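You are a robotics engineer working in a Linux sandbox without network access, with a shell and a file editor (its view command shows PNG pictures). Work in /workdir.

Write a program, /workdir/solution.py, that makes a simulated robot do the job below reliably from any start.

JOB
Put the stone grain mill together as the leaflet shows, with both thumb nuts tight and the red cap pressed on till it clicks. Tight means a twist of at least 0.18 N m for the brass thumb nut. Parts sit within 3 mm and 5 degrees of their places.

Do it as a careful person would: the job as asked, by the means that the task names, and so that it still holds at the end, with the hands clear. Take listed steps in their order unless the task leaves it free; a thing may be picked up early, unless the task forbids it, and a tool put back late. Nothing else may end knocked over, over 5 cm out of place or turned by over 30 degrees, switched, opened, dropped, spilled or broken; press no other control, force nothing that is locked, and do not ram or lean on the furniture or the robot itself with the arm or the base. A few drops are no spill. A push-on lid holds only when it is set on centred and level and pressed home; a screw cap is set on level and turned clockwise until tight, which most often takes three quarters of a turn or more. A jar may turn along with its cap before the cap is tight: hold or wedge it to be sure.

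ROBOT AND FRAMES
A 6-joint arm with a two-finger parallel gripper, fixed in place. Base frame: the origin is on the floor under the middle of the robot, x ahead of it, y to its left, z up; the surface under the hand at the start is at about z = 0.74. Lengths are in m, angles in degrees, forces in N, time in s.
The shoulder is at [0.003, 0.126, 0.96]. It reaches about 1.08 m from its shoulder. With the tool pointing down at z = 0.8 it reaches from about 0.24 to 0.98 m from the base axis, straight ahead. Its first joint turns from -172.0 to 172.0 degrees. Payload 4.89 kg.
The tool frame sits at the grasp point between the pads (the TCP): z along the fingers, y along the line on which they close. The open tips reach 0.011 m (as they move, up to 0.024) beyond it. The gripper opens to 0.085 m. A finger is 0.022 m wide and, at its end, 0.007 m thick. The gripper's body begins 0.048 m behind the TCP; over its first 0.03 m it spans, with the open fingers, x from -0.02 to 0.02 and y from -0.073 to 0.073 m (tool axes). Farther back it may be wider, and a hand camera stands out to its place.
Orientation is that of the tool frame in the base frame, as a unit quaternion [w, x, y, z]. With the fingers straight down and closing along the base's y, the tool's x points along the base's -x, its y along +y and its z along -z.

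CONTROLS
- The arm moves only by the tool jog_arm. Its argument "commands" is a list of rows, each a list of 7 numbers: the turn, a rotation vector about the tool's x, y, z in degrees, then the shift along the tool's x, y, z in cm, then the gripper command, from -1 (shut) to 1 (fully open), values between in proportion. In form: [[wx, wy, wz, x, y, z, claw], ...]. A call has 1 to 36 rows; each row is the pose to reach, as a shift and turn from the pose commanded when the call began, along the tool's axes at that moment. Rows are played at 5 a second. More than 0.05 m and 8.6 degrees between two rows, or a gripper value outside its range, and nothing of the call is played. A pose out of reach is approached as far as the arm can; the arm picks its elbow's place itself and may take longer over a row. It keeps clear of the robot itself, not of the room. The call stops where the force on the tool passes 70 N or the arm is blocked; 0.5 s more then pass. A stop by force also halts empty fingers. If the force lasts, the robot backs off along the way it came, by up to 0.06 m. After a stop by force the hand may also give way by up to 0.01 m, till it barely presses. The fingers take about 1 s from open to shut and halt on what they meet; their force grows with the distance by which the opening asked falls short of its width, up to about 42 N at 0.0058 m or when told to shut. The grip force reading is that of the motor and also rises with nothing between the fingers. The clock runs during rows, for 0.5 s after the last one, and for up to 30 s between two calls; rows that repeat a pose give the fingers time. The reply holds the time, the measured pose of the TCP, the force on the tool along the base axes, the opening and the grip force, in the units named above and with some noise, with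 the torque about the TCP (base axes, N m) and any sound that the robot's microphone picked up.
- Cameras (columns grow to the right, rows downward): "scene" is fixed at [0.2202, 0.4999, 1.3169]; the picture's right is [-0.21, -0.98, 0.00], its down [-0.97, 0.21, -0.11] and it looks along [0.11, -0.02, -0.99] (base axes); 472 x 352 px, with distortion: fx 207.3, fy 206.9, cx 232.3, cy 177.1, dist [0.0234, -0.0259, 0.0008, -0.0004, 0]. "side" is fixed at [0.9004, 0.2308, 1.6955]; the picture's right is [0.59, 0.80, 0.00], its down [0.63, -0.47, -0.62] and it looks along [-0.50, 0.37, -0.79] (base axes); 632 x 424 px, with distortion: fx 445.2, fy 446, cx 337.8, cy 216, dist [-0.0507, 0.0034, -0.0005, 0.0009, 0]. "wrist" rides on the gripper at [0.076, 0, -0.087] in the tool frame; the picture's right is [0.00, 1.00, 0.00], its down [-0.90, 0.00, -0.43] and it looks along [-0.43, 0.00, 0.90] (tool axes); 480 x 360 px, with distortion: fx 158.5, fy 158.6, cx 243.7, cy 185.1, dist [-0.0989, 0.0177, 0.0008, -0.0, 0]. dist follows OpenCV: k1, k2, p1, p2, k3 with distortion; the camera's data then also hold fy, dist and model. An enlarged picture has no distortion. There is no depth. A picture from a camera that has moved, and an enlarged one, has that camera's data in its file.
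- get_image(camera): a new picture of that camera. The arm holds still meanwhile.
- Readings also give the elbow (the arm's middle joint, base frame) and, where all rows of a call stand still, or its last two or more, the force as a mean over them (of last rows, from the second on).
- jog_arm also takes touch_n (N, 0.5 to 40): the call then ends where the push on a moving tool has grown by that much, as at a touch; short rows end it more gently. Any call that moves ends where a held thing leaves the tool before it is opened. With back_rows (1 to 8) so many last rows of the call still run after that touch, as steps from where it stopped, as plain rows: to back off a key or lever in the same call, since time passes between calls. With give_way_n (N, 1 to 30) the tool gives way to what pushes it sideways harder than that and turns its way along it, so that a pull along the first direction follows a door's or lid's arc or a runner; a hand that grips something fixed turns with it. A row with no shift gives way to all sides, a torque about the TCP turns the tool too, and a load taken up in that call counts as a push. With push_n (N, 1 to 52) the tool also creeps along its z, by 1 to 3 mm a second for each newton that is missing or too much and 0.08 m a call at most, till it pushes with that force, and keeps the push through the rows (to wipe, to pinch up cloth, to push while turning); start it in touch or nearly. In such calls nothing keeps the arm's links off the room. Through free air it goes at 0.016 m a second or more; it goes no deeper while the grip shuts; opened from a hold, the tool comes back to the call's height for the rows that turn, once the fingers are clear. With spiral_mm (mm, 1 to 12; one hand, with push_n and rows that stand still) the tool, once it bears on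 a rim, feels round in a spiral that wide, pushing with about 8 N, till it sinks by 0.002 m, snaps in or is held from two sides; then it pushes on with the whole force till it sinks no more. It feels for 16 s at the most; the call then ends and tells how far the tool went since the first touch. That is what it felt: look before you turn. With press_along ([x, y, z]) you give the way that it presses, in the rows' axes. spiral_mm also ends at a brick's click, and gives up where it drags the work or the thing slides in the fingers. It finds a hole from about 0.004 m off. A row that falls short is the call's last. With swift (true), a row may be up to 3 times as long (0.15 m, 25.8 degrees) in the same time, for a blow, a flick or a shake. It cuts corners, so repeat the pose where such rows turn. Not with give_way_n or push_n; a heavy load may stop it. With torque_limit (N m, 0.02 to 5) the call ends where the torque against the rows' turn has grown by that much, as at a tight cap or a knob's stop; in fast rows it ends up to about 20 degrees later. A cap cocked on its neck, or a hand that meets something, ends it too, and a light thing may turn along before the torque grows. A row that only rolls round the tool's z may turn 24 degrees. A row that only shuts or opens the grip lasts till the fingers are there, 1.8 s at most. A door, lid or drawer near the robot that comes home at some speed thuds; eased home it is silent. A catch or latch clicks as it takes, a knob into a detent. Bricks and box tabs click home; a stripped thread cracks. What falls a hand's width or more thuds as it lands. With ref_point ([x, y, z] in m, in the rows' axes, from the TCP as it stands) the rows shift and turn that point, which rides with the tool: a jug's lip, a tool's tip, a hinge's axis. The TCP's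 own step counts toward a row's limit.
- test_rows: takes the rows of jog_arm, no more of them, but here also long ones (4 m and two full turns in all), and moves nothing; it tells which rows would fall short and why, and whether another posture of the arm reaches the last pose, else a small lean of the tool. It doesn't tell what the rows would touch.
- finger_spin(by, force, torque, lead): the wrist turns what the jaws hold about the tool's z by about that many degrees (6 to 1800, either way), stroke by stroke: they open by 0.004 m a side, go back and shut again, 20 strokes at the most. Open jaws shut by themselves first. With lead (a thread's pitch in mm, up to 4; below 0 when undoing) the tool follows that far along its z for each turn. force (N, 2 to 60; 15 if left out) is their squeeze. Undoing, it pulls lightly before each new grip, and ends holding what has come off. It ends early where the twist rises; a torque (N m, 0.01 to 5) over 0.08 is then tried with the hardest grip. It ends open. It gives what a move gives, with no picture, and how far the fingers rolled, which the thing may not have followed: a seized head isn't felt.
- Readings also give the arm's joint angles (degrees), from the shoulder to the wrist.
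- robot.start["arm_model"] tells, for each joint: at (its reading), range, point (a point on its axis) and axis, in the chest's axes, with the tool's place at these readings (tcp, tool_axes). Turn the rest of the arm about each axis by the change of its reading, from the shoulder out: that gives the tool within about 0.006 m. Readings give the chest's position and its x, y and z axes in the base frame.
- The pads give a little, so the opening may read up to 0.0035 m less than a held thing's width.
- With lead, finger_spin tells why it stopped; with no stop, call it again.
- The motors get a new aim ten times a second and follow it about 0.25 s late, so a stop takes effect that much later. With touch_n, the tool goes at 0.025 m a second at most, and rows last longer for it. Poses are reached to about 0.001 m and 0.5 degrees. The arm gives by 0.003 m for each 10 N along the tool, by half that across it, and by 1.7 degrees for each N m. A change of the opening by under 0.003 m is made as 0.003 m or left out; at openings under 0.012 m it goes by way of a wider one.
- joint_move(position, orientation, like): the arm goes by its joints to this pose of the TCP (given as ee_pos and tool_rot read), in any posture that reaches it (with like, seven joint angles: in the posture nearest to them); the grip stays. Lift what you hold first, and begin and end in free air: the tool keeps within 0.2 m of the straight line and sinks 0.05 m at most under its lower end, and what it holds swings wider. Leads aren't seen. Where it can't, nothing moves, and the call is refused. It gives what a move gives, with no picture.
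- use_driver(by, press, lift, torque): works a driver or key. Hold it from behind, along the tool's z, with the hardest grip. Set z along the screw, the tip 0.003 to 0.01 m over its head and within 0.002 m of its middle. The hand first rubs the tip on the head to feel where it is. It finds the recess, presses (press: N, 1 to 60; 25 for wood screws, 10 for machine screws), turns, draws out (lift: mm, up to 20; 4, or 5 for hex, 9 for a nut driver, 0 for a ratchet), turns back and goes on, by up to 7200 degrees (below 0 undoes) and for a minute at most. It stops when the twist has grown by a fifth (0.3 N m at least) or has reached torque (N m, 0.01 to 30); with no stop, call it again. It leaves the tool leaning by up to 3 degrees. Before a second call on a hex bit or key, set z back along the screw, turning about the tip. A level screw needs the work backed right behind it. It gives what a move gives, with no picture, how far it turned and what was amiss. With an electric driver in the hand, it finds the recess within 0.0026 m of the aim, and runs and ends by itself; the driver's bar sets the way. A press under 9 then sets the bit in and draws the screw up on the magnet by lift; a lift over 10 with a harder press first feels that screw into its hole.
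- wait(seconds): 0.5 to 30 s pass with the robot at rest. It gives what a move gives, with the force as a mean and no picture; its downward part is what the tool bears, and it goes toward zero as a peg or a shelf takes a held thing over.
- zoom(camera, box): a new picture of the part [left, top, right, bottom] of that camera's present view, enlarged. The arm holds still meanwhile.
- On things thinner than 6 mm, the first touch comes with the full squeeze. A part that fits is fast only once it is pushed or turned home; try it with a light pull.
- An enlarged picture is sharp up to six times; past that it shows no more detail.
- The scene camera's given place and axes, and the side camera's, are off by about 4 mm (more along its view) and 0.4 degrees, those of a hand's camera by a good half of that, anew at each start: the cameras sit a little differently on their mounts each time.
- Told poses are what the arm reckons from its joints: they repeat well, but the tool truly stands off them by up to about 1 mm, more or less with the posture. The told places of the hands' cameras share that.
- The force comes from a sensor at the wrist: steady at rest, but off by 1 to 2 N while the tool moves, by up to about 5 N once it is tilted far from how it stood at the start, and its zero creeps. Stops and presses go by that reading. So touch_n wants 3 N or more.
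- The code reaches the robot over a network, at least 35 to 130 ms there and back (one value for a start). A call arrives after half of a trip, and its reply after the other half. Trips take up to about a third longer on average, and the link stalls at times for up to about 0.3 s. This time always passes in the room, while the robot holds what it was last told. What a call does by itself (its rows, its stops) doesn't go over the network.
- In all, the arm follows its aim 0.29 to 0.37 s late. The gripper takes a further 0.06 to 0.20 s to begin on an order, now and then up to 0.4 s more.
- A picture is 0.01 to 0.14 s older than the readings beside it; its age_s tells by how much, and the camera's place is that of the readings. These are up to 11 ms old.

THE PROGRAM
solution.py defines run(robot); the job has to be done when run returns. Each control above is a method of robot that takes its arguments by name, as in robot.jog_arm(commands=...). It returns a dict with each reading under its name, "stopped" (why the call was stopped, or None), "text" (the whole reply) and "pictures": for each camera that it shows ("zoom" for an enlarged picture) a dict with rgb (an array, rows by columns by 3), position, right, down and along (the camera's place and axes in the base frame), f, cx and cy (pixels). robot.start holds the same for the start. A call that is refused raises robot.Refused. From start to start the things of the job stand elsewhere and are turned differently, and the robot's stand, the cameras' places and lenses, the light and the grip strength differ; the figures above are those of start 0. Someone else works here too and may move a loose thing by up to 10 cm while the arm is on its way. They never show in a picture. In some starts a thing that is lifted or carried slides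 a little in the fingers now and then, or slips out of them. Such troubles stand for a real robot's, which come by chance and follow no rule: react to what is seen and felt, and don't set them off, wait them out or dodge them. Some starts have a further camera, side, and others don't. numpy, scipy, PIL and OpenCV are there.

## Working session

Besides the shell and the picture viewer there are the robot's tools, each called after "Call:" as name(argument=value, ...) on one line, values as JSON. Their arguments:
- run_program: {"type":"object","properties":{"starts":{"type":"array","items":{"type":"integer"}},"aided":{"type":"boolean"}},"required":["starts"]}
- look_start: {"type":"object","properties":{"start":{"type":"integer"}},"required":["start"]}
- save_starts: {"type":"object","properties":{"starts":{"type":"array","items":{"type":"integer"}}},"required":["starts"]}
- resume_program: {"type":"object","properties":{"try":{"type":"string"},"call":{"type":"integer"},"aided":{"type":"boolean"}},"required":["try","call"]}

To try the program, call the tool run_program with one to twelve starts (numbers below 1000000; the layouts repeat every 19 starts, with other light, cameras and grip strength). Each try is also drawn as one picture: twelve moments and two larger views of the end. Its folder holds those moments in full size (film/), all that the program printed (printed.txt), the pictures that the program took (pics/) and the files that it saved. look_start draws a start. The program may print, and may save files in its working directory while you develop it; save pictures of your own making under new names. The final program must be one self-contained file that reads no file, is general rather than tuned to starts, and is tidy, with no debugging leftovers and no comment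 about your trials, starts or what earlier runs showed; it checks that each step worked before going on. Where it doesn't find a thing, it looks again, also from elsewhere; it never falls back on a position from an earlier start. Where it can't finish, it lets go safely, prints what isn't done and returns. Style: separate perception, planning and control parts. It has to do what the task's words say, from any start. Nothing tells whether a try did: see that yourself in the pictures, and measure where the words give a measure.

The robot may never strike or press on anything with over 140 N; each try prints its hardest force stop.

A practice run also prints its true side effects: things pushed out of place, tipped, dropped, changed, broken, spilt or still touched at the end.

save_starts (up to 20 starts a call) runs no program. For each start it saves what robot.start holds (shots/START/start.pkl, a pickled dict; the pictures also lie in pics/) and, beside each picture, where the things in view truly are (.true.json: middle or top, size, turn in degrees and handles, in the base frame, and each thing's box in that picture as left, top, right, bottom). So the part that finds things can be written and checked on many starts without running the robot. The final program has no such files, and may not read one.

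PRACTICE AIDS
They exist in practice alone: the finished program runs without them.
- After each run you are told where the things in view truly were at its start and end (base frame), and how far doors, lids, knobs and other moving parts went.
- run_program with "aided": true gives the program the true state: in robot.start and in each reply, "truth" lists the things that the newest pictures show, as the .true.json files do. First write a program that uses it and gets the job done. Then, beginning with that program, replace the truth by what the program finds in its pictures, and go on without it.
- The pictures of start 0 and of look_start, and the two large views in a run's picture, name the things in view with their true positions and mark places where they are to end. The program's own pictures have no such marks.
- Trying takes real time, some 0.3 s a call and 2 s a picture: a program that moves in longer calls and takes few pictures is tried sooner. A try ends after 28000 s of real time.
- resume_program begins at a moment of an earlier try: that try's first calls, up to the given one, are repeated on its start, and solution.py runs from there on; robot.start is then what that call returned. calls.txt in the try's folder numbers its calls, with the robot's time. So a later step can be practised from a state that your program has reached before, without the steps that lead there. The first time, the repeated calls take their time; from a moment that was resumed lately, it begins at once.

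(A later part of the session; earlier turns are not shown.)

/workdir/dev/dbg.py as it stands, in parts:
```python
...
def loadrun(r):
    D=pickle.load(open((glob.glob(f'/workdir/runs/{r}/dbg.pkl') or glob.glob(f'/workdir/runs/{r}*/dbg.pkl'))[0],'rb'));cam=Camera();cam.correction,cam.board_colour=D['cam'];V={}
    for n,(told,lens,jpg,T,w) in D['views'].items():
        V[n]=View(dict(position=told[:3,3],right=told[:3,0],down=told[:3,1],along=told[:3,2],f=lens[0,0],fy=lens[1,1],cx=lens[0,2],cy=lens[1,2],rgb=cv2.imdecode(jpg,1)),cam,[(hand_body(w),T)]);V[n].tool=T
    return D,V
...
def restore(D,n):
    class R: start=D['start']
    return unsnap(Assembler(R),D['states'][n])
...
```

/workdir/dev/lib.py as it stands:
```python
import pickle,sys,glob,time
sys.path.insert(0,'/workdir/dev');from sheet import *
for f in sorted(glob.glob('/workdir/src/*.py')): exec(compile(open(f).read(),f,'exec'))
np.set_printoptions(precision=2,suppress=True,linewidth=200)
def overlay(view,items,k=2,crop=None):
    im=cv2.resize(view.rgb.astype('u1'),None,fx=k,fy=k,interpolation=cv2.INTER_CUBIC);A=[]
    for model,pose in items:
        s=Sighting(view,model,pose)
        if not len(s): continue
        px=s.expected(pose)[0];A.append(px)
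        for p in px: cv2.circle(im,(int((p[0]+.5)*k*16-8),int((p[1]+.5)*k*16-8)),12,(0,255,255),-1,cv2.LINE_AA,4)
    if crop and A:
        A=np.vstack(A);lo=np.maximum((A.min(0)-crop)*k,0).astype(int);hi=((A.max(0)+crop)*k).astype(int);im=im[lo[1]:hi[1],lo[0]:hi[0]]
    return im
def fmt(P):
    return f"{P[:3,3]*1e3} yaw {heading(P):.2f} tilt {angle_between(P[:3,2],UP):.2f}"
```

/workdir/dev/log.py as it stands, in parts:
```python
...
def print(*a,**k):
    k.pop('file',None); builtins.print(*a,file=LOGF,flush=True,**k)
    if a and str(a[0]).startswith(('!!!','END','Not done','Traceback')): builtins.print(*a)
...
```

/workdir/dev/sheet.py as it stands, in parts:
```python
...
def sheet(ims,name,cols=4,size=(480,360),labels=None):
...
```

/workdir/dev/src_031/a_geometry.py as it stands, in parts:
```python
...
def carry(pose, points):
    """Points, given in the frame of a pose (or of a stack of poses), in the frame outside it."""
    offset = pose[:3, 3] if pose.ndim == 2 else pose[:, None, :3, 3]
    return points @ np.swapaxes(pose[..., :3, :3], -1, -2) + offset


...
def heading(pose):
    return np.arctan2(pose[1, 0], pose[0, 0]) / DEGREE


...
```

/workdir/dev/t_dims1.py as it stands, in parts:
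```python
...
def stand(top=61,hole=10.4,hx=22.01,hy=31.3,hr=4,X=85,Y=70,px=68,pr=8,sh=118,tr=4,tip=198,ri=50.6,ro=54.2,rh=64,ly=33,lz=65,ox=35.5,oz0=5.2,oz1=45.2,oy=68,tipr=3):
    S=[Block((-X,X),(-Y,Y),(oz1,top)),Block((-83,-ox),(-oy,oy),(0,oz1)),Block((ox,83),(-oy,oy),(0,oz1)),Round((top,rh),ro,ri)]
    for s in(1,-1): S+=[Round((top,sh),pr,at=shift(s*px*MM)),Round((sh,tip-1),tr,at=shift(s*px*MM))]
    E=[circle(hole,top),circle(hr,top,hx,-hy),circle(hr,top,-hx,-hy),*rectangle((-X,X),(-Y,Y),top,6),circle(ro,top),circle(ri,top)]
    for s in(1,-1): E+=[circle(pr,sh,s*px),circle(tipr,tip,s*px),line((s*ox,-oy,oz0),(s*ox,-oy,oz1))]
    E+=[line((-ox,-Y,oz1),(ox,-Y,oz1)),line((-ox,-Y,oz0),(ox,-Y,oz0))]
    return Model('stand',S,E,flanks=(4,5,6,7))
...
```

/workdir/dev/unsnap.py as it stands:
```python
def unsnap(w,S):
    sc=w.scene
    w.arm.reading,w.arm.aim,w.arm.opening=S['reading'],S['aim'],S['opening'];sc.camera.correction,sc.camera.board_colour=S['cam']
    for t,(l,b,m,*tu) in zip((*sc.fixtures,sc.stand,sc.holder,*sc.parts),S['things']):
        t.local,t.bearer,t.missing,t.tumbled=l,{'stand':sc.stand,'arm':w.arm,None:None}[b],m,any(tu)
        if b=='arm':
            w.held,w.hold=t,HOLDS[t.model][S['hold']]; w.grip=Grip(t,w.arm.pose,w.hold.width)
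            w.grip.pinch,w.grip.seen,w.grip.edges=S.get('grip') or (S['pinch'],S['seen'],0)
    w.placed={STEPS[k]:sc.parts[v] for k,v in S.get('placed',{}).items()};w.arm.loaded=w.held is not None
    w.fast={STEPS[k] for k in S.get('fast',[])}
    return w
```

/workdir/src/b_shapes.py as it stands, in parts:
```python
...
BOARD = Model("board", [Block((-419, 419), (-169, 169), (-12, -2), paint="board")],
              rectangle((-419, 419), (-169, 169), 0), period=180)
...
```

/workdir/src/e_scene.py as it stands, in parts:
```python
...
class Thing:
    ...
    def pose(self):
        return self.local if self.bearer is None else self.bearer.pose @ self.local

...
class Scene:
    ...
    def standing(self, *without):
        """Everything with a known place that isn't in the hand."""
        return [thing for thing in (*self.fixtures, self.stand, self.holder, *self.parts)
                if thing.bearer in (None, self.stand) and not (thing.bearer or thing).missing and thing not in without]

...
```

```bash
cd /workdir; cat src/h_arm.py src/i_worker.py
```

```text
# ======================================================================================
# Control: the arm and its camera
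# ======================================================================================

class Setback(Exception):
    """Something didn't work, though it may on another try."""


class Dropped(Setback):
    """The held part has left the fingers."""


class Arm:
    """Follows poses. It keeps the latest readings, the pose last commanded and the opening last asked."""

    # The smallest shift and turn that the arm makes along and about the tool's axes.
    NOTCH, TURN_NOTCH = 0.78 * MM, 0.45 * DEGREE

    def __init__(self, robot):
        self.robot, self.reading = robot, robot.start
        self.aim, self.opening, self.loaded, self.clicked = self.pose, OPEN, False, False
        self.lens = robot.start["pictures"]["wrist"]
        self.mount = inv(self.pose) @ camera_pose(self.lens)

    @property
    def pose(self):
        pose = shift(*self.reading["ee_pos"])
        pose[:3, :3] = Rotation.from_quat(np.roll(self.reading["tool_rot"], -1)).as_matrix()
        return pose

    @property
    def width(self):
        return self.reading["grip_width"]

    @property
    def force(self):
        return np.array(self.reading.get("mean force", self.reading["ft_force"]))

    def _call(self, control, **arguments):
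        try:
            return getattr(self.robot, control)(**arguments)
        except self.robot.Refused as refusal:
            raise Setback(f"the robot refused a call: {refusal}") from refusal

    def _row(self, pose):
        step = step_between(self.aim, pose)
        return [*(step[3:] / DEGREE).tolist(), *(step[:3] * 100).tolist(), float(2 * self.opening / OPEN - 1)]

    def follow(self, poses, rest=2, **guard):
        """Move through the poses and rest there for some rows; False if the move was stopped on the way."""
        for first in range(0, len(poses), 36 - rest):
            rows = poses[first:first + 36 - rest]
            rows += rows[-1:] * (rest if first + len(rows) == len(poses) else 0)
            self.reading = self._call("jog_arm", commands=[self._row(pose) for pose in rows], **guard)
            self.clicked |= any(sound in self.reading["text"] for sound in ("click", "snap"))
            stop = self.reading["stopped"] or ""
            arrived = not stop and norm((self.pose - rows[-1])[:3, 3]) < 0.02
            self.aim = rows[-1] if arrived else self.pose
            if self.loaded and ("left the tool" in stop or self.width < 1.5 * MM):
                raise Dropped("the part has slipped out of the fingers")
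            if not arrived:
                return False
        return True

    def glide(self, goal, gap=0.03, **options):
        return self.follow(straight(self.aim, goal, gap), **options)

    def slide(self, offset, gap=15 * MM, **options):
        return self.glide(shift(*offset) @ self.aim, gap, **options)

    def trim(self, goal, point):
        """From very near the goal, bring a point that rides with the tool as close to its place as the arm can."""
        for may_turn in (True, False, False):
            turning = np.round(step_between(self.pose, goal)[3:] / self.TURN_NOTCH) * self.TURN_NOTCH * may_turn
            miss = carry(inv(self.pose) @ goal, point) - carry(nudge([0, 0, 0, *turning]), point)
            step = np.r_[np.round(miss / self.NOTCH) * self.NOTCH, turning]
            if not step.any():
                break
            self.follow([self.aim @ nudge(step)])
        self.aim = self.pose

    def set_opening(self, opening):
        if opening != self.opening:
            self.opening, self.loaded = opening, False
            self.follow([self.aim], rest=4)

    def spin(self, **turning):
        """Turn what is between the fingers, stroke by stroke; why that ended early, if it did."""
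        self.reading = self._call("finger_spin", **turning)
        self.aim, self.opening = self.pose, min(self.width, OPEN)
        return self.reading["stopped"]

    def picture(self, point, radius):
        """An enlarged picture from the hand's camera that takes in a ball around the point."""
        x, y, depth = carry(inv(self.pose @ self.mount), point)
        half = max(radius / max(depth, 0.03), 0.19) * np.array([4 / 3, 1])
        corners = np.array([x, y]) / max(depth, 0.03) + [-half, half]
        squares = np.minimum(np.sum(corners ** 2, axis=1, keepdims=True), 4)
        corners *= 1 + self.lens["dist"][0] * squares + self.lens["dist"][1] * squares ** 2
        low, high = corners * self.lens["f"] + [self.lens["cx"], self.lens["cy"]]
        size = np.array(self.lens["rgb"].shape[1::-1])
        span = np.minimum(high - low, size)
        low = np.clip(low, 0, size - span)
        box = np.r_[low, low + span].astype(int).tolist()
        picture = self._call("zoom", camera="wrist", box=box)["pictures"]["zoom"]
        # The camera's place is reckoned from the TCP's, so that the two agree in every posture.
        return {**picture, "position": self.pose[:3, 3] - camera_pose(picture)[:3, :3] @ inv(self.mount)[:3, 3]}


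# ======================================================================================
# Control: looking, picking up and setting down
# ======================================================================================

class Worker:
    """The arm at work in the scene."""

    ATTEMPTS = 8
    # Where, in notches of the arm across the way in, a part is tried if it doesn't go in at once.
    PROBES = sorted((probe for probe in grid(range(-2, 3), range(-2, 3)) if 0 < norm(probe) < 2.5), key=norm)

    def __init__(self, robot):
        self.arm, self.scene, self.kinematics = Arm(robot), Scene(), Kinematics(robot.start)
        self.planner = Planner(self.kinematics, self.scene, self.arm)
        self.router = Router(self.kinematics, self.scene, self.arm)
        self.held = self.hold = self.grip = None
        self.setback, self.setbacks_in_hand = None, 0

    def persist(self, action, *arguments):
        """Carry out an action, and begin it anew after each setback."""
        for _ in range(self.ATTEMPTS):
            try:
                if self.setback:
                    self.regroup()
                return action(*arguments)
            except Setback as setback:
                self.setback = setback
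        raise self.setback

    def regroup(self):
        """After a setback, note what has become of the held part and draw back into free air."""
        setback, self.setback = self.setback, None
        self.setbacks_in_hand += 1
        if self.held and (self.held is self.scene.stand or isinstance(setback, Dropped)):
            self.let_go().lose()
        self.rise()

    def travel(self, goal):
        route = self.router.route(goal)
        if route is None:
            raise Setback("there is no clear way for the arm")
        flight, descent = route
        self.arm.aim = self.arm.pose
        if not (self.arm.follow(flight) and self.arm.follow(descent, touch_n=10)):
            raise Setback(f"the arm was stopped on its way: {self.arm.reading['stopped']}")

    def rise(self, height=0.0):
        """Lift a held part clear of the mill, or the empty hand a little and on to that height above the board."""
        arm = self.arm
        arm.aim = arm.pose
        if self.held:
            for offset in self.planner.way_clear(self.held):
                if offset.any() and not arm.slide(self.router.within_reach(offset), touch_n=8):
                    raise Setback(f"the {self.abandon().model.name} doesn't come free")
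        else:
            arm.slide(self.router.within_reach(max(height - self.router.headroom(arm.pose), self.planner.HOVER) * UP))

    def look(self, point, radius, at_held=False):
        blockers = [(hand_body(self.arm.width), self.arm.pose)]
        blockers += solids_of([self.held]) if self.held and not at_held else []
        return View(self.arm.picture(point, radius), self.scene.camera, blockers)

    def look_from_above(self, spots, height, radius):
        """Views of (target, way of looking, way that is down in the picture) spots, as far as they can be had."""
        views = []
        for target, way, down in spots:
            pose = self.router.viewpoint(target, height, way, down)
            if pose is not None and self.router.route(pose):
                self.travel(pose)
                views.append(self.look(target, radius))
        if not views:
            raise Setback("no place is found to look from")
        return views

    def look_around(self, target, yaws, height, radius):
        outwards = unit((target - self.kinematics.root) * [1, 1, 0])
        downs = [carry(turn("z", yaw), outwards) for yaw in yaws]
        return self.look_from_above([(target, unit(-UP - 0.35 * np.cos(2.8 * index + 1) * down), down)
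                                     for index, down in enumerate(downs)], height, radius)

    def sweep_board(self, offset=0.0):
        board = self.scene.board.pose
        rows = [([-0.3, -0.1, 0.1, 0.3], -0.05, 0.4, 0.21), ([0.27, 0, -0.27], 0.13, 0.45, 0.28)]
        return [view for places, y, height, radius in rows for view in self.look_from_above(
            [(carry(board, np.array([x + offset, y - offset, 0])), -UP, board[:3, 1]) for x in places], height, radius)]

    def look_closely(self, tool, thing, focus, radius, frame):
        """Views from near a tool pose of a thing round a focus; each takes in the frame, a (point, radius) ball."""
        views = []
        for pose in self.router.outlooks(tool, thing, focus, radius):
            self.travel(pose)
            views.append(self.look(*frame))
        if not views:
            raise Setback(f"no place is found from which to look at the {thing.model.name}")
        return views

    def survey(self):
        """Find the board, calibrate the camera on the stand, and find everything else."""
        scene, base, wide = self.scene, self.kinematics.root * [1, 1, 0], []
        outwards = unit((self.arm.pose[:3, 3] - base) * [1, 1, 0])
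        scene.board.missing = scene.stand.missing = True
        self.rise(0.34)
        for yaws in ((35, 0, -35), (-70, -15, 15, 70), (105, 0, -105)):
            if scene.board.missing:
                ways = [carry(turn("z", yaw), outwards) for yaw in yaws]
                spots = [(base + 0.62 * way + scene.ground * UP, -UP, way) for way in ways]
                wide += self.look_from_above(spots, 0.55, 1)
                scene.find_board(wide, base)
        if scene.board.missing:
            raise Setback("the board with the parts isn't found")
        views = self.sweep_board()
        scene.refit_board(views, 5)
        scene.search(views, [scene.stand])
        if not scene.stand.missing:
            scene.calibrate(self.look_around(scene.stand.middle - 0.02 * UP, (-130, -65, 0, 65, 130), 0.3, 0.115))
        if scene.stand.missing:
            raise Setback("the stand isn't found")
        scene.refit_board(views, 0)
        scene.find_leaflet(views + wide)
        if scene.leaflet.missing:
            scene.find_leaflet(views + self.sweep_board(-0.04))
        scene.search(views, [scene.holder])
        scene.search(views, scene.missing)

    def find_missing(self):
        """Look for whatever is missing: near its last place, then all over the board, then once more from elsewhere."""
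        scene = self.scene
        if scene.stand.missing:
            self.rise(0.28)
        for thing in scene.missing:
            if thing.missing and thing.local is not None:
                last = thing.middle * [1, 1, 0] + scene.ground * UP
                scene.search(self.look_around(last, (-60, 0, 60), 0.42, 0.22), scene.missing, last)
        for offset in (0.04, -0.04):
            if scene.missing:
                scene.search(self.sweep_board(offset), scene.missing)
            for thing in scene.missing:
                thing.tumbled = thing in scene.parts
        for thing in scene.missing:
            scene.doubts[thing.model].clear()
        if scene.stand.missing:
            raise Setback("the stand isn't found")

    def check_surroundings(self, point):
        if not self.scene.review(self.look(point, 1), point):
            raise Setback("things aren't where they were")

    def plan_transfer(self, thing, seat):
        transfer = self.planner.transfer(thing, seat)
        if transfer is None or transfer.blockers:
            raise Setback(f"there is no room to take the {thing.model.name}")
        return transfer

    def grasp(self, thing, seat):
        """Take hold of a thing so that it can go to the seat, after a close look at it and at what stands round it."""
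        arm, hover, radius = self.arm, shift(z=self.planner.HOVER), thing.model.body.radius + 15 * MM
        arm.set_opening(OPEN)
        _, hold, pose, tool, *_ = self.plan_transfer(thing, seat)
        views = self.look_closely(hover @ tool, thing, carry(pose, hold.at[:3, 3]), 2 * radius, (thing.middle, radius))
        if not self.scene.confirm(thing, views):
            raise Setback(f"the {thing.model.name} isn't where it was")
        _, hold, pose, tool, *_ = self.plan_transfer(thing, seat)
        arm.set_opening(hold.wide)
        self.travel(hover @ tool)
        arm.trim(hover @ tool, 0 * UP)
        self.check_surroundings(thing.middle)
        arm.glide(tool, touch_n=3)
        if norm((arm.pose - tool)[:3, 3]) > 2.5 * MM:
            raise Setback(f"the fingers met something on their way to the {thing.model.name}")
        arm.set_opening(0)
        if not max(hold.width - 4.5 * MM, 1.5 * MM) < arm.width < hold.width + 3 * MM:
            arm.set_opening(hold.wide)
            self.scene.doubt(thing)
            raise Setback(f"the fingers missed the {thing.model.name}")
        self.scene.doubts[thing.model].clear()
        thing.put(hold.centred(pose, arm.pose), arm)
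        self.held, self.hold, self.grip = thing, hold, Grip(thing, arm.pose, hold.width)
        arm.loaded, self.setbacks_in_hand = True, 0

    def pick(self, thing, seat):
        self.grasp(thing, seat)
        self.measure_held()
        self.rise()

    def measure_held(self):
        """See how the held part sits in the fingers; whether it has slid since the last look."""
        slid = self.grip.update([self.look(*ball, at_held=True) for ball in self.grip.sights], self.scene.hiding())
        if self.held.tumbled:
            raise Setback(f"the {self.held.model.name} isn't seen in the fingers")
        return slid

    def let_go(self, bearer=None):
        """Open the fingers; the thing that they held."""
        thing, self.held = self.held, None
        thing.put(thing.pose, bearer)
        thing.tumbled = thing.pose[2, 2] < 0.9
        self.arm.set_opening(self.hold.loose)
        return thing

    def abandon(self):
        """Lower the held part till it bears, however it sits in the fingers, and let go; the thing that was held."""
        self.arm.slide(-(self.router.headroom(self.arm.pose) + 30 * MM) * UP, 4 * MM, touch_n=4)
        thing = self.let_go()
        thing.lose()
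        return thing

    def tool_for(self, seat):
        tool = self.planner.delivery(self.held, self.hold, seat)
        if tool is None:
            raise Setback(f"the {self.held.model.name} can't be brought to its place")
        return tool

    def approach(self, seat):
        """Bring the held part over a seat, and see that all is as it was, there and in the fingers."""
        self.travel(seat.way[-1] @ self.tool_for(seat))
        self.check_surroundings(seat.poses[0][:3, 3])
        self.measure_held()

    def lower(self, seat):
        """Lower the held part into a seat till it bears, trying a little aside where it catches.

        A part that won't go the last few millimetres is left to settle by itself."""
        arm, part, tool, caught = self.arm, self.held, self.tool_for(seat), np.inf
        place, across = tool @ part.local, arm.NOTCH * np.array([np.cross(tool[:3, 1], UP), tool[:3, 1]])
        mouth = shift(z=5 * MM - self.planner.STANDOFF) @ seat.way[-1] @ tool
        self.travel(mouth)
        arm.trim(mouth, part.local[:3, 3])
        while True:
            arm.slide(((place - arm.aim @ part.local)[2, 3] - 2.5 * MM) * UP, 2 * MM, touch_n=5)
            short = (part.pose - place)[2, 3]
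            if 1.8 * MM < short < caught - 2 * MM:
                slid = self.measure_held()
                short = caught = (part.pose - place)[2, 3]
                above = shift(z=short + 2 * MM) @ place @ inv(part.local) if slid else shift(z=2 * MM) @ arm.pose
                probes = [np.zeros(2)] * slid + self.PROBES
            if short <= 1.8 * MM or short < 9 * MM and not probes:
                return
            if not probes:
                raise Setback(f"the {part.model.name} doesn't go down to its place")
            lifted = shift(z=2 * MM) @ arm.aim
            arm.follow([lifted, lifted, *straight(lifted, shift(*probes.pop(0) @ across) @ above, 5 * MM)])

    def set_down(self, seat):
        """Put the held part down in a waiting place: on the board, or in a hole of the holder."""
        holder = self.scene.holder
        if not holder.missing and holder not in seat.avoid:
            before, hole = holder.pose, seat.poses[0][:3, 3] + 16 * MM * UP
            above = seat.way[-1] @ self.tool_for(seat)
            if not self.scene.confirm(holder, self.look_closely(above, holder, hole, 35 * MM, (hole, 60 * MM))):
                raise Setback("the holder isn't where it was")
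            seat = seat._replace(poses=[holder.pose @ inv(before) @ pose for pose in seat.poses])
        self.approach(seat)
        self.lower(seat)
        self.let_go()
        self.rise()

    def move_aside(self, thing, goal=None):
        """Make the first move that gets a thing out of the way or, if a goal is given, handier for that goal."""
        move = self.planner.detour(thing, goal)
        if move is None:
            thing.tumbled, radius = True, thing.model.body.radius + 20 * MM
            seen = self.scene.confirm(thing, self.look_around(thing.middle, (-90, 0, 90), 0.27, radius))
            move = seen and self.planner.detour(thing, goal)
        if not move:
            self.scene.doubt(thing)
            raise Setback(f"no way is found to move the {thing.model.name}")
        self.pick(*move)
        self.set_down(move[1])

    def put_away(self):
        """Set the held part down in a waiting place or, if that can't be done, on any free spot."""
        if not self.held.tumbled and self.setbacks_in_hand < 4:
            for seat in self.planner.parkings(self.held):
                if self.planner.delivery(self.held, self.hold, seat) is not None:
                    return self.set_down(seat)
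        tool = self.router.over_spot(self.held, self.planner.free_spots(self.held))
        if tool is not None and self.router.route(tool):
            self.travel(tool)
        self.abandon()
        return self.rise()
```

```bash
cd /workdir; cat src/j_job.py
```

```text
# ======================================================================================
# Control: the job
# ======================================================================================

class Assembler(Worker):
    """Fits the parts to the mill."""

    NUT_PITCH, NUT_TORQUE = 1.25, 0.28

    def __init__(self, robot):
        super().__init__(robot)
        # The part that is on the mill for each step, and the steps whose part has been pushed, screwed or pressed fast.
        self.placed, self.fast = {}, set()

    def shift_stand(self):
        """Slide the stand, a stage at a time, if the work on it can't be done where it is."""
        stand, planner = self.scene.stand, self.planner
        for _ in range(20):
            seat = not planner.stand_suits(stand.pose) and planner.stand_stage()
            if not seat:
                break
            blockers = planner.transfer(stand, seat).blockers
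            if blockers:
                self.move_aside(blockers[0])
            else:
                self.grasp(stand, seat)
                self.arm.glide(seat.poses[0] @ inv(stand.local), 4 * MM, touch_n=20)
                self.let_go().lose()
                self.find_missing()
        planner.stand_way = []

    def spares(self, step):
        """The loose parts that could serve for a step."""
        return [thing for thing in self.scene.loose if thing.model is step.model and not thing.missing]

    def fetch(self, step):
        """Pick up a part for the step, first moving what is in its way, or the part itself, to a waiting place."""
        planner = self.planner
        for _ in range(8):
            seat = planner.seat(step)
            options = [(planner.transfer(thing, seat), thing) for thing in self.spares(step)]
            if not options:
                raise Setback(f"the {step.model.name} isn't found")
            transfer, thing = min(options, key=lambda option: option[0].cost if option[0] else np.inf)
            if transfer and not transfer.blockers:
                self.arm.set_opening(OPEN)
                self.line_up(step, transfer.give)
                return self.pick(thing, planner.seat(step))
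            if transfer:
                self.move_aside(transfer.blockers[0])
            else:
                self.move_aside(thing, seat)
        raise Setback(f"no way is found to bring the {step.model.name} to its place")

    def confirm_stand(self, close):
        if not self.scene.confirm_stand(self.look(self.scene.stand.middle, 0.13), close):
            raise Setback("the mill isn't where it was")

    def line_up(self, step, tool):
        """Look at the step's place on the mill from close by, with the hand turned as it will be there."""
        guide, focus = self.scene.fitted(step.guide), carry(self.scene.stand.pose, step.focus)
        above = self.planner.seat(step).way[-1] @ tool
        close = self.look_closely(above, guide, focus, step.radius, (focus, step.radius))
        self.confirm_stand(close)
        if guide.model is not STAND:
            self.scene.refine_guide(guide, close)

    def enter_drawer(self, step, seat):
        """Bring the flour catcher into its opening, as far as the fingers can go along."""
        arm, drawer, tool = self.arm, self.held, self.tool_for(seat)
        entry = [pose @ inv(drawer.local) for pose in drawer_entry(self.scene.stand.pose @ step.place)]
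        self.travel(seat.way[-1] @ tool)
        if arm.glide(entry[0], touch_n=5):
            arm.trim(entry[0], carry(drawer.local, DRAWER_CORNER))
            arm.follow([row for pair in zip(entry, entry[1:]) for row in straight(*pair, 2 * MM, 2) + [pair[1]] * 2])
            arm.glide(tool, 3 * MM, touch_n=3)
        if norm((tool - arm.pose)[:3, 3]) > 20 * MM:
            raise Setback("the flour catcher doesn't go in")

    def place(self, step):
        """Bring the held part to the mill and leave it there. One that slips out over its place may yet be in it."""
        part, seat = self.held, self.planner.seat(step)
        self.arm.clicked = False
        try:
            self.approach(seat)
            if step.model is DRAWER:
                self.enter_drawer(step, seat)
            else:
                self.lower(seat)
            if step.model is CAP and self.press(15):
                self.fast.add(step)
        except Dropped:
            if norm((part.pose - seat.poses[0])[:2, 3]) > (45 * MM if step.model is DRAWER else 10 * MM):
                raise
        self.placed[step] = self.let_go(self.scene.stand)
        left = {DRAWER: step.way_left(part.local), NUT: step.drop * MM}.get(step.model, 0)
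        part.local = shift(*left * step.way_out) @ step.place @ turn("z", heading(part.local))
        self.rise((step.entry + 10) * MM)

    def inspect(self, step):
        """Look at the step's part on the mill, and give its pose. One that sits amiss counts as loose again."""
        scene, part = self.scene, self.placed[step]
        radius = part.model.body.radius + 15 * MM
        views = self.look_closely(self.arm.pose, part, part.middle, 2 * radius, (part.middle, radius))
        for last_look in (False, True):
            views += self.look_around(part.middle, (-90, 0, 90), 0.27, radius) if last_look else []
            self.confirm_stand(views)
            find = scene.find_fitted(part, views, step.way_out)
            local = inv(scene.stand.pose) @ find.pose
            if find.edges > 0.42 and step.takes(local):
                part.local = shift(*(step.way_left(local) - step.way_left(part.local)) * step.way_out) @ part.local
                return find.pose
        if step not in self.fast:
            self.placed.pop(step).lose()
        raise Setback(f"the {part.model.name} isn't seen in its place")

    def push_drawer(self, step, _):
        """Push the flour catcher home with the shut fingertips."""
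        arm, drawer, home = self.arm, self.scene.drawer, self.planner.pushing(step)
        if home is None:
            raise Setback("the knob of the flour catcher can't be reached")
        way, out = self.scene.stand.pose[:3, 1], step.way_left(drawer.local) + 6 * MM
        arm.set_opening(0)
        self.travel(shift(*40 * MM * UP - out * way) @ home)
        if arm.slide(-40 * MM * UP, touch_n=4):
            arm.slide(out * way, 2 * MM, touch_n=3)
            drawer.local = step.place @ shift(y=(arm.pose - home)[:3, 3] @ way)
            self.fast.add(step)
            arm.slide(-6 * MM * way)
        self.rise()

    def spin_nut(self, step, pose):
        """Spin a nut that sits on its post down, for a while or till it is tight."""
        arm, hold = self.arm, HOLDS[NUT][0]
        tool = self.planner.over(pose, hold, self.placed[step])
        if tool is None:
            raise Setback("the thumb nut can't be reached from above")
        arm.set_opening(hold.wide)
        self.travel(shift(z=20 * MM) @ tool)
        arm.trim(shift(z=20 * MM) @ tool, 0 * UP)
        if not arm.glide(tool, touch_n=3):
            raise Setback("the fingers met something on their way to the thumb nut")
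        stop = arm.spin(by=1800, force=25, lead=self.NUT_PITCH, torque=self.NUT_TORQUE)
        if "torque asked" in (stop or ""):
            self.fast.add(step)
        self.rise()

    def press(self, force):
        """Press straight down with a force, unless there has been a click already; whether there has been one."""
        if not self.arm.clicked:
            self.arm.slide(-(4 + 0.4 * force) * MM * UP, MM, touch_n=force)
            self.arm.slide(0.3 * MM * (self.arm.force[2] - 2) * UP)
        return self.arm.clicked

    def press_cap(self, step, pose):
        """Press the cap on with the shut fingertips."""
        tool = self.planner.over(pose, Hold(0, 0, 15, 0, 0), self.placed[step])
        if tool is None:
            raise Setback("the red cap can't be reached from above")
        self.arm.set_opening(0)
        self.travel(shift(z=20 * MM) @ tool)
        self.arm.glide(tool, 2 * MM, touch_n=3)
        if not (self.press(20) or self.press(36)):
            raise Setback("the red cap doesn't click")
        self.fast.add(step)
        self.rise()

    def do(self, step):
        """Carry out one step of the leaflet, or what is left of it after a setback."""
        if self.held and (self.held.model is not step.model or self.held.tumbled or self.setbacks_in_hand > 1):
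            self.put_away()
        self.find_missing()
        for part in self.spares(step):
            if step.takes(inv(self.scene.stand.pose) @ part.pose):
                part.put(part.pose, self.scene.stand)
                self.placed[step] = part
        if self.held:
            self.line_up(step, self.tool_for(self.planner.seat(step)))
        elif step not in self.placed:
            if not self.placed:
                self.shift_stand()
            self.fetch(step)
        if self.held:
            self.place(step)
        finish = {DRAWER: self.push_drawer, NUT: self.spin_nut, CAP: self.press_cap}.get(step.model)
        for _ in range(8):
            pose = self.inspect(step)
            if not finish or step in self.fast and step.way_left(self.placed[step].local) < 2 * MM:
                return
            finish(step, pose)
        raise Setback(f"the {step.model.name} doesn't go home")

    def withdraw(self):
        """Put down whatever is still held, and draw the hand back."""
        if self.held:
            self.put_away()
        self.rise(0.3)

    def assemble(self):
        steps = list(STEPS)
        try:
            self.persist(self.survey)
            while steps:
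                self.persist(self.do, steps[0])
                steps.pop(0)
        except Setback as setback:
            print(f"Not done: {', '.join(step.model.name for step in steps)}; {setback}.")
        try:
            self.persist(self.withdraw)
        except Setback as setback:
            print(f"Not done: drawing the hand back; {setback}.")


def run(robot):
    Assembler(robot).assemble()
```

```bash
cd /workdir; python3 dev/dbg.py 034_start131 46 50 51 63 65 66; python3 - <<'E'
exec(open('/workdir/dev/dbg.py').read().split("if __name__")[0])
D,V=loadrun('034_start131')
print(sorted(D['states'])[:20])
n=min(k for k in D['states'] if k>=47)
A=restore(D,n);s=A.scene
print(n,'board',s.board.pose[:3,3],heading(s.board.pose))
p=carry(s.stand.pose,np.array([-.1645,.211,0]));print('spot',p,'in board',carry(inv(s.board.pose),p))
for t in s.standing(): print(t.model.name,np.round(t.middle,3),np.round(norm((t.middle-p)[:2]),3))
E
grep -n "start 131" -A3 runs/034_start131/printed.txt | head; ls runs/034_start131/film
```

```text
00_0s.png
01_45s.png
02_117s.png
03_170s.png
04_241s.png
05_342s.png
06_531s.png
07_754s.png
08_1010s.png
09_1186s.png
10_1417s.png
11_1599s.pngTraceback (most recent call last):
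  File "<stdin>", line 3, in <module>
TypeError: '<' not supported between instances of 'str' and 'int'
```

View /workdir/m1.png

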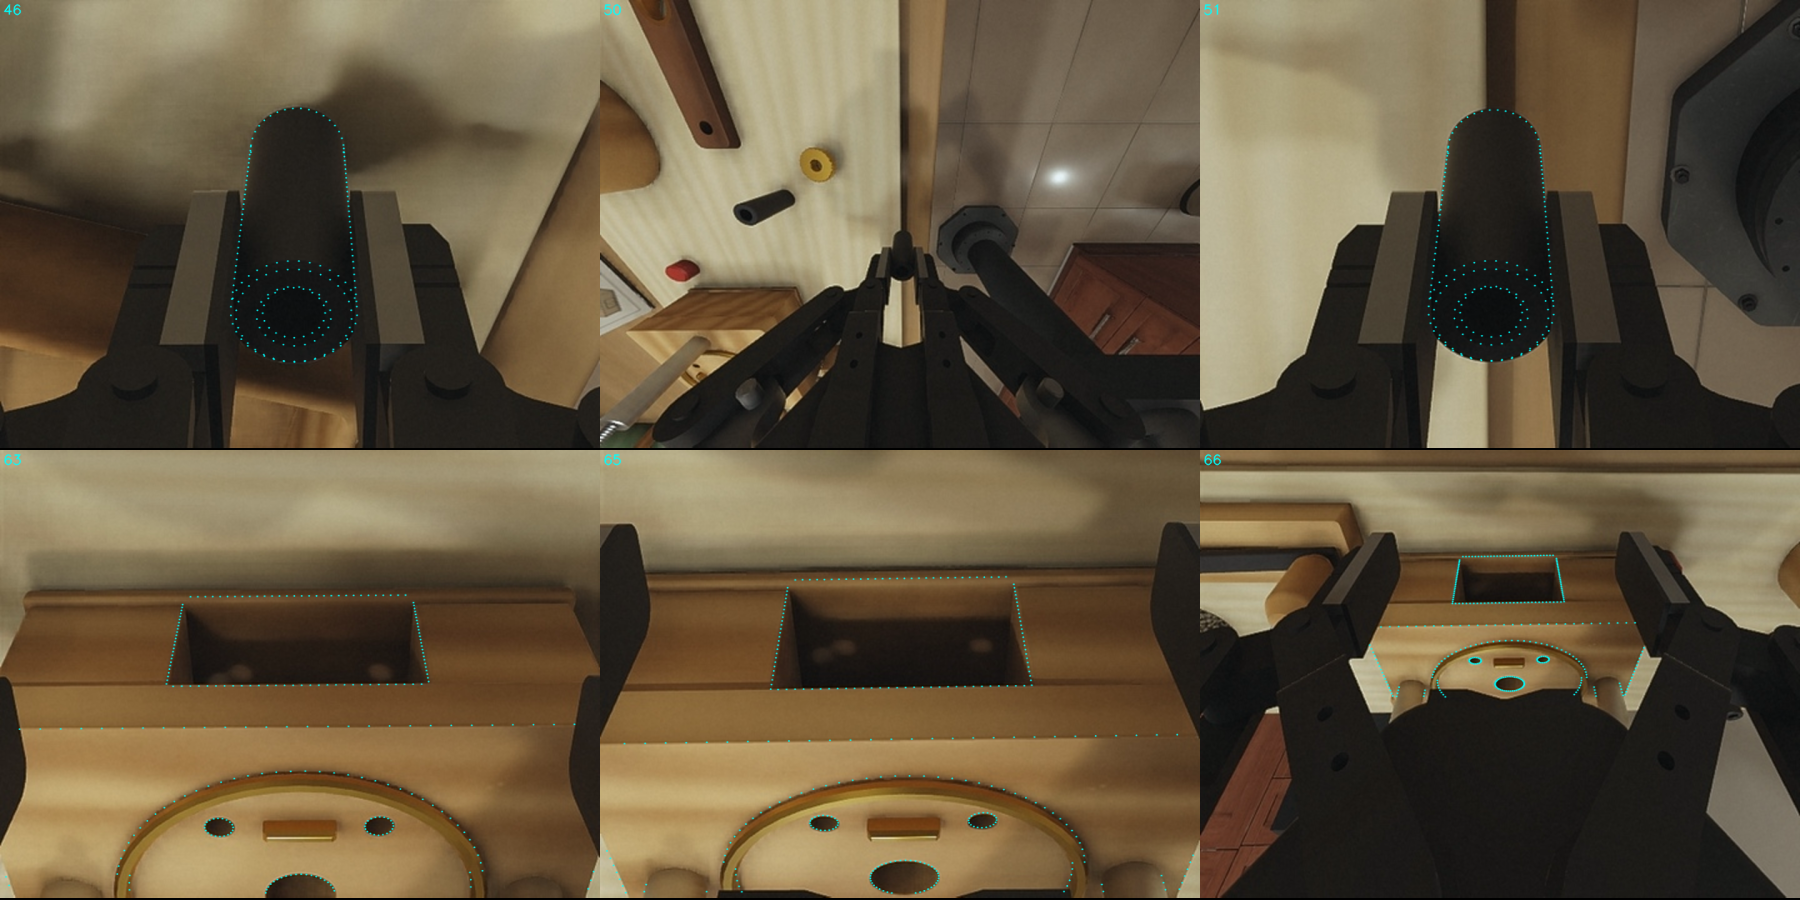

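```bash
cd /workdir; python3 - <<'E'
exec(open('/workdir/dev/dbg.py').read().split("if __name__")[0])
D,V=loadrun('034_start131')
print(list(D['states'])[:20])
n=47
A=restore(D,n);s=A.scene
print(n,'board',s.board.pose[:3,3],heading(s.board.pose))
p=carry(s.stand.pose,np.array([-.1645,.211,0]));print('spot',p,'in board',carry(inv(s.board.pose),p))
for t in s.standing(): print(t.model.name,np.round(t.middle,3),np.round(norm((t.middle-p)[:2]),3))
ns=[k for k in V if k<22][:9]+[50]
ims=[overlay(V[k],[(BOARD,s.board.pose)]) for k in ns]
sheet(ims,'/workdir/m1.png',cols=4,size=(450,337),labels=ns)
E
cat src/c_vision.py
```

```text
[32, 66, 78, 93, 99, 109, 120, 125, 132, 147, 165, 170, 177, 192, 203, 208, 214, 227, 238, 243]
# ======================================================================================
# Perception: fitting a shape's edges to pictures
# ======================================================================================

class Camera:
    """What all views share: the camera's true place relative to its told place, and the colour of the board."""

    SPREAD = np.array([3 * MM] * 3 + [0.3 * DEGREE] * 3)

    def __init__(self):
        self.correction = SAME
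        self.board_colour = np.array([165.0, 140.0, 105.0])


def tint(colours):
    """Brightness, redness and yellowness, as logarithms."""
    return (np.log(colours + 8) @ np.array([[1 / 3, 1, 0], [1 / 3, -1, 1], [1 / 3, 0, -1]])).astype(np.float32)


def camera_pose(picture):
    pose = shift(*picture["position"])
    pose[:3, :3] = Rotation.from_matrix(np.c_[picture["right"], picture["down"], picture["along"]]).as_matrix()
    return pose


class View:
    """One undistorted picture, the place it was taken from, and the (body, pose) pairs that the arm held before it."""

    def __init__(self, picture, camera, blockers=()):
        self.told, self.camera, self.blockers = camera_pose(picture), camera, list(blockers)
        self.lens = np.array([[picture["f"], 0, picture["cx"]],
                              [0, picture.get("fy", picture["f"]), picture["cy"]], [0, 0, 1]])
        self.rgb = picture["rgb"].astype(np.float32)

    @property
    def pose(self):
        return self.told @ self.camera.correction

    @property
    def eye(self):
        return self.pose[:3, 3]

    @cached_property
    def slopes(self):
        """The picture's structure tensor (xx, xy, yy), as contrast per pixel."""
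        smooth = cv2.GaussianBlur(self.rgb, (0, 0), 0.9)
        level = cv2.GaussianBlur(self.rgb.mean(axis=2), (0, 0), 2.5)[..., None] + 25
        dx, dy = (cv2.Sobel(smooth, cv2.CV_32F, *order, scale=1 / 8) / level for order in ((1, 0), (0, 1)))
        return np.dstack([(dx * dx).sum(axis=2), (dx * dy).sum(axis=2), (dy * dy).sum(axis=2)])

    @cached_property
    def _tints(self):
        return tint(cv2.GaussianBlur(self.rgb, (0, 0), 1.2))

    def tints(self, pixels=None):
        """The tints of the picture, or of some pixels in it, relative to the board's."""
        return (self._tints if pixels is None else self.sample(pixels, self._tints)) - tint(self.camera.board_colour)

    def pixels(self, points, pose=None):
        local = carry(inv(self.pose if pose is None else pose), points) @ self.lens.T
        return local[..., :2] / np.maximum(local[..., 2:], 1e-3)

    def scale(self, point):
        """Pixels to the metre at a point."""
        return self.lens[0, 0] / max(carry(inv(self.pose), point)[2], 0.02)

    def sample(self, pixels, image=None):
        flat = pixels.reshape(len(pixels), -1, 2).astype(np.float32)
        values = cv2.remap(self.rgb if image is None else image, flat, None, cv2.INTER_LINEAR,
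                           borderMode=cv2.BORDER_REPLICATE)
        return values.reshape(*pixels.shape[:-1], -1)

    def shows(self, points, blockers=()):
        """Which points are in the picture and not hidden."""
        pixels = self.pixels(points)
        shown = ((pixels >= 3) & (pixels < np.array(self.rgb.shape[1::-1]) - 4)).all(axis=-1)
        for body, pose in [*blockers, *self.blockers]:
            if shown.any():
                back = inv(pose)
                shown[shown] = ~body.hides(carry(back, points[shown]), carry(back, self.eye))
        return shown


def edge_likeness(tensor, normal):
    """From 0 to 1: how plainly a structure tensor shows an edge with the given normal."""
    x, y = normal[..., 0], normal[..., 1]
    across = tensor[..., 0] * x * x + 2 * tensor[..., 1] * x * y + tensor[..., 2] * y * y
    contrast = np.sqrt(np.maximum(across - 3 * (tensor[..., 0] + tensor[..., 2] - across), 0))
    return contrast / (contrast + 0.05)


class Sighting:
    """The edge points of a model that one view should show, and where it does show them."""

    def __init__(self, view, model, pose, others=()):
        points, tangents = model.edges_from(carry(inv(pose), view.eye))
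        shown = view.shows(carry(pose, points), [(model.body, pose), *others])
        self.view, self.points, self.tangents = view, points[shown], tangents[shown]
        self.found = self.normals = self.weights = None
        self.scale = view.scale(carry(pose, self.points.mean(axis=0) if shown.any() else model.body.middle))

    def __len__(self):
        return len(self.points)

    def expected(self, pose):
        pixels = self.view.pixels(carry(pose, self.points))
        along = unit(self.view.pixels(carry(pose, self.points + 0.1 * MM * self.tangents)) - pixels)
        return pixels, np.c_[-along[:, 1], along[:, 0]]

    def slide(self, pose, reach):
        """Match the outline as a whole, moved about the picture by up to `reach` metres."""
        pixels, normals = self.expected(pose)
        span = reach * self.scale
        moves = grid(*[spaced(-span, span, max(1.0, span / 24))] * 2)
        some = slice(None, None, len(self) // 250 + 1)
        tensors = self.view.sample(pixels[some, None] + moves, self.view.slopes)
        scores = edge_likeness(tensors, normals[some, None]).mean(axis=0)
        best = moves[np.argmax(scores * (1 - 0.15 * np.sum(moves ** 2, axis=1) / span ** 2))]
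        self.found, self.normals, self.weights = pixels + best, normals, np.ones(len(self))

    def seek(self, pose, span):
        """Match each point with the plainest edge within about `span` pixels across it."""
        pixels, normals = self.expected(pose)
        across = np.arange(-np.ceil(span) - 4, np.ceil(span) + 4.1, 0.5)
        width = np.clip(0.5 * MM * self.scale, 1, 3)
        along = np.linspace(-width, width, 5)[:, None, None] * np.c_[normals[:, 1], -normals[:, 0]]
        lines = pixels[:, None] + across[:, None] * normals[:, None]
        profiles = np.mean([self.view.sample(lines + offset[:, None]) for offset in along], axis=0)
        contrast = norm(gaussian_filter1d(profiles, 1.6, axis=1, order=1), axis=2) * 2
        contrast /= profiles.mean(axis=(1, 2))[:, None] + 25
        peaks = (contrast >= np.roll(contrast, 1, 1)) & (contrast > np.roll(contrast, -1, 1))
        peaks &= np.abs(across) < span + 1.5
        best = np.argmax(peaks * np.sqrt(contrast) * np.exp(-0.5 * (across / span) ** 2), axis=1)
        rows = np.arange(len(self))
        left, middle, right = (contrast[rows, np.clip(best + k, 0, len(across) - 1)] for k in (-1, 0, 1))
        offsets = across[best] + 0.25 * (right - left) / np.maximum(2 * middle - left - right, 1e-9)
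        self.weights = peaks[rows, best] * middle ** 2 / (middle ** 2 + 0.04 ** 2)
        self.found, self.normals = pixels + np.where(self.weights > 0, offsets, 0)[:, None] * normals, normals

    def misses(self, pose, seen_from=None):
        return np.sum((self.view.pixels(carry(pose, self.points), seen_from) - self.found) * self.normals, axis=1)

    def apart(self, first, second):
        """How far apart, in metres, the outlines of two poses lie in the picture."""
        pixels, normals = self.expected(first)
        return np.sqrt(np.mean(np.sum((self.expected(second)[0] - pixels) * normals, axis=1) ** 2)) / self.scale

    def common_errors(self):
        """How the misses change with errors that the whole outline shares: two small shifts and a swelling."""
        offsets = self.found - self.found.mean(axis=0)
        swelling = np.sum(offsets * self.normals, axis=1) / norm(offsets, axis=1).mean()
        return np.vstack([0.08 * self.normals.T, 0.15 * swelling]) * MM * self.scale

    def support(self, pose):
        """For each point, from 0 to 1: how well the picture bears it out."""
        pixels, normals = self.expected(pose)
        across = np.array([-1, -0.5, 0, 0.5, 1])[:, None] * max(0.7, 0.3 * MM * self.scale)
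        tensors = self.view.sample(pixels[:, None] + across * normals[:, None], self.view.slopes)
        return edge_likeness(tensors, normals[:, None]).max(axis=1)


def leeway(x, y, z, roll, pitch, yaw):
    """How far a pose may be off: three shifts in mm and three turns in degrees."""
    return np.array([x * MM, y * MM, z * MM, roll * DEGREE, pitch * DEGREE, yaw * DEGREE]) + 1e-7


def adjust(sightings, pose, belief, spread, pivot, tolerance, camera):
    """Weighted least squares for a pose, and for the camera's correction if a camera is given."""
    probes = [nudge(step) for step in np.eye(6) * 1e-5]
    spread = np.r_[spread, camera.SPREAD] if camera else spread
    for _ in range(3):
        frame = pose @ pivot
        strayed = step_between(belief @ pivot, frame)
        if camera:
            strayed = np.r_[strayed, step_between(SAME, camera.correction)]
        matrix, vector = np.diag(spread ** -2.0), -strayed / spread ** 2
        for sighting in sightings:
            misses = sighting.misses(pose)
            moved = [sighting.misses(frame @ probe @ inv(pivot)) for probe in probes]
            if camera:
                moved += [sighting.misses(pose, sighting.view.pose @ probe) for probe in probes]
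            slopes, common = (np.array(moved) - misses) / 1e-5, sighting.common_errors()
            weights = sighting.weights / (1 + (misses / tolerance) ** 2) ** 2 * min(1, 60 / len(sighting)) / 0.5 ** 2
            shared = np.linalg.solve((common * weights) @ common.T + np.eye(3), common * weights)
            gains = slopes * weights - (slopes * weights) @ common.T @ shared
            matrix += gains @ slopes.T
            vector -= gains @ misses
        step = np.linalg.solve(matrix, vector)
        pose = frame @ nudge(step[:6]) @ inv(pivot)
        if camera:
            camera.correction = camera.correction @ nudge(step[6:])
    return pose


def fit(model, pose, views, spread, reach=0.0, pivot=SAME, others=(), camera=None):
    """The pose near the given one that best explains the views, and its support from 0 to 1.

    The pose strays from the given one by about `spread`, in the frame `pivot` of the model.
    The outline is first sought within `reach` metres. `others` are (body, pose) pairs that may hide it.
    The support is NaN where the views show too little of the model.
    """
    belief = pose

    def sight():
        return [seen for seen in (Sighting(view, model, pose, others) for view in views) if len(seen) >= 12]

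    if reach:
        sightings = sight()
        for sighting in sightings:
            sighting.slide(pose, reach)
        pose = adjust(sightings, pose, belief, spread, pivot, 50.0, camera)
    sightings = sight()
    if not sightings:
        return pose, np.nan
    for span in (4.0, 3.0, 2.0, 1.5, 1.5):
        for sighting in sightings:
            sighting.seek(pose, span)
        pose = adjust(sightings, pose, belief, spread, pivot, span, camera)
    return pose, float(np.concatenate([sighting.support(pose) for sighting in sightings]).mean())

Traceback (most recent call last):
  File "<stdin>", line 5, in <module>
  File "<string>", line 11, in restore
KeyError: 47
```

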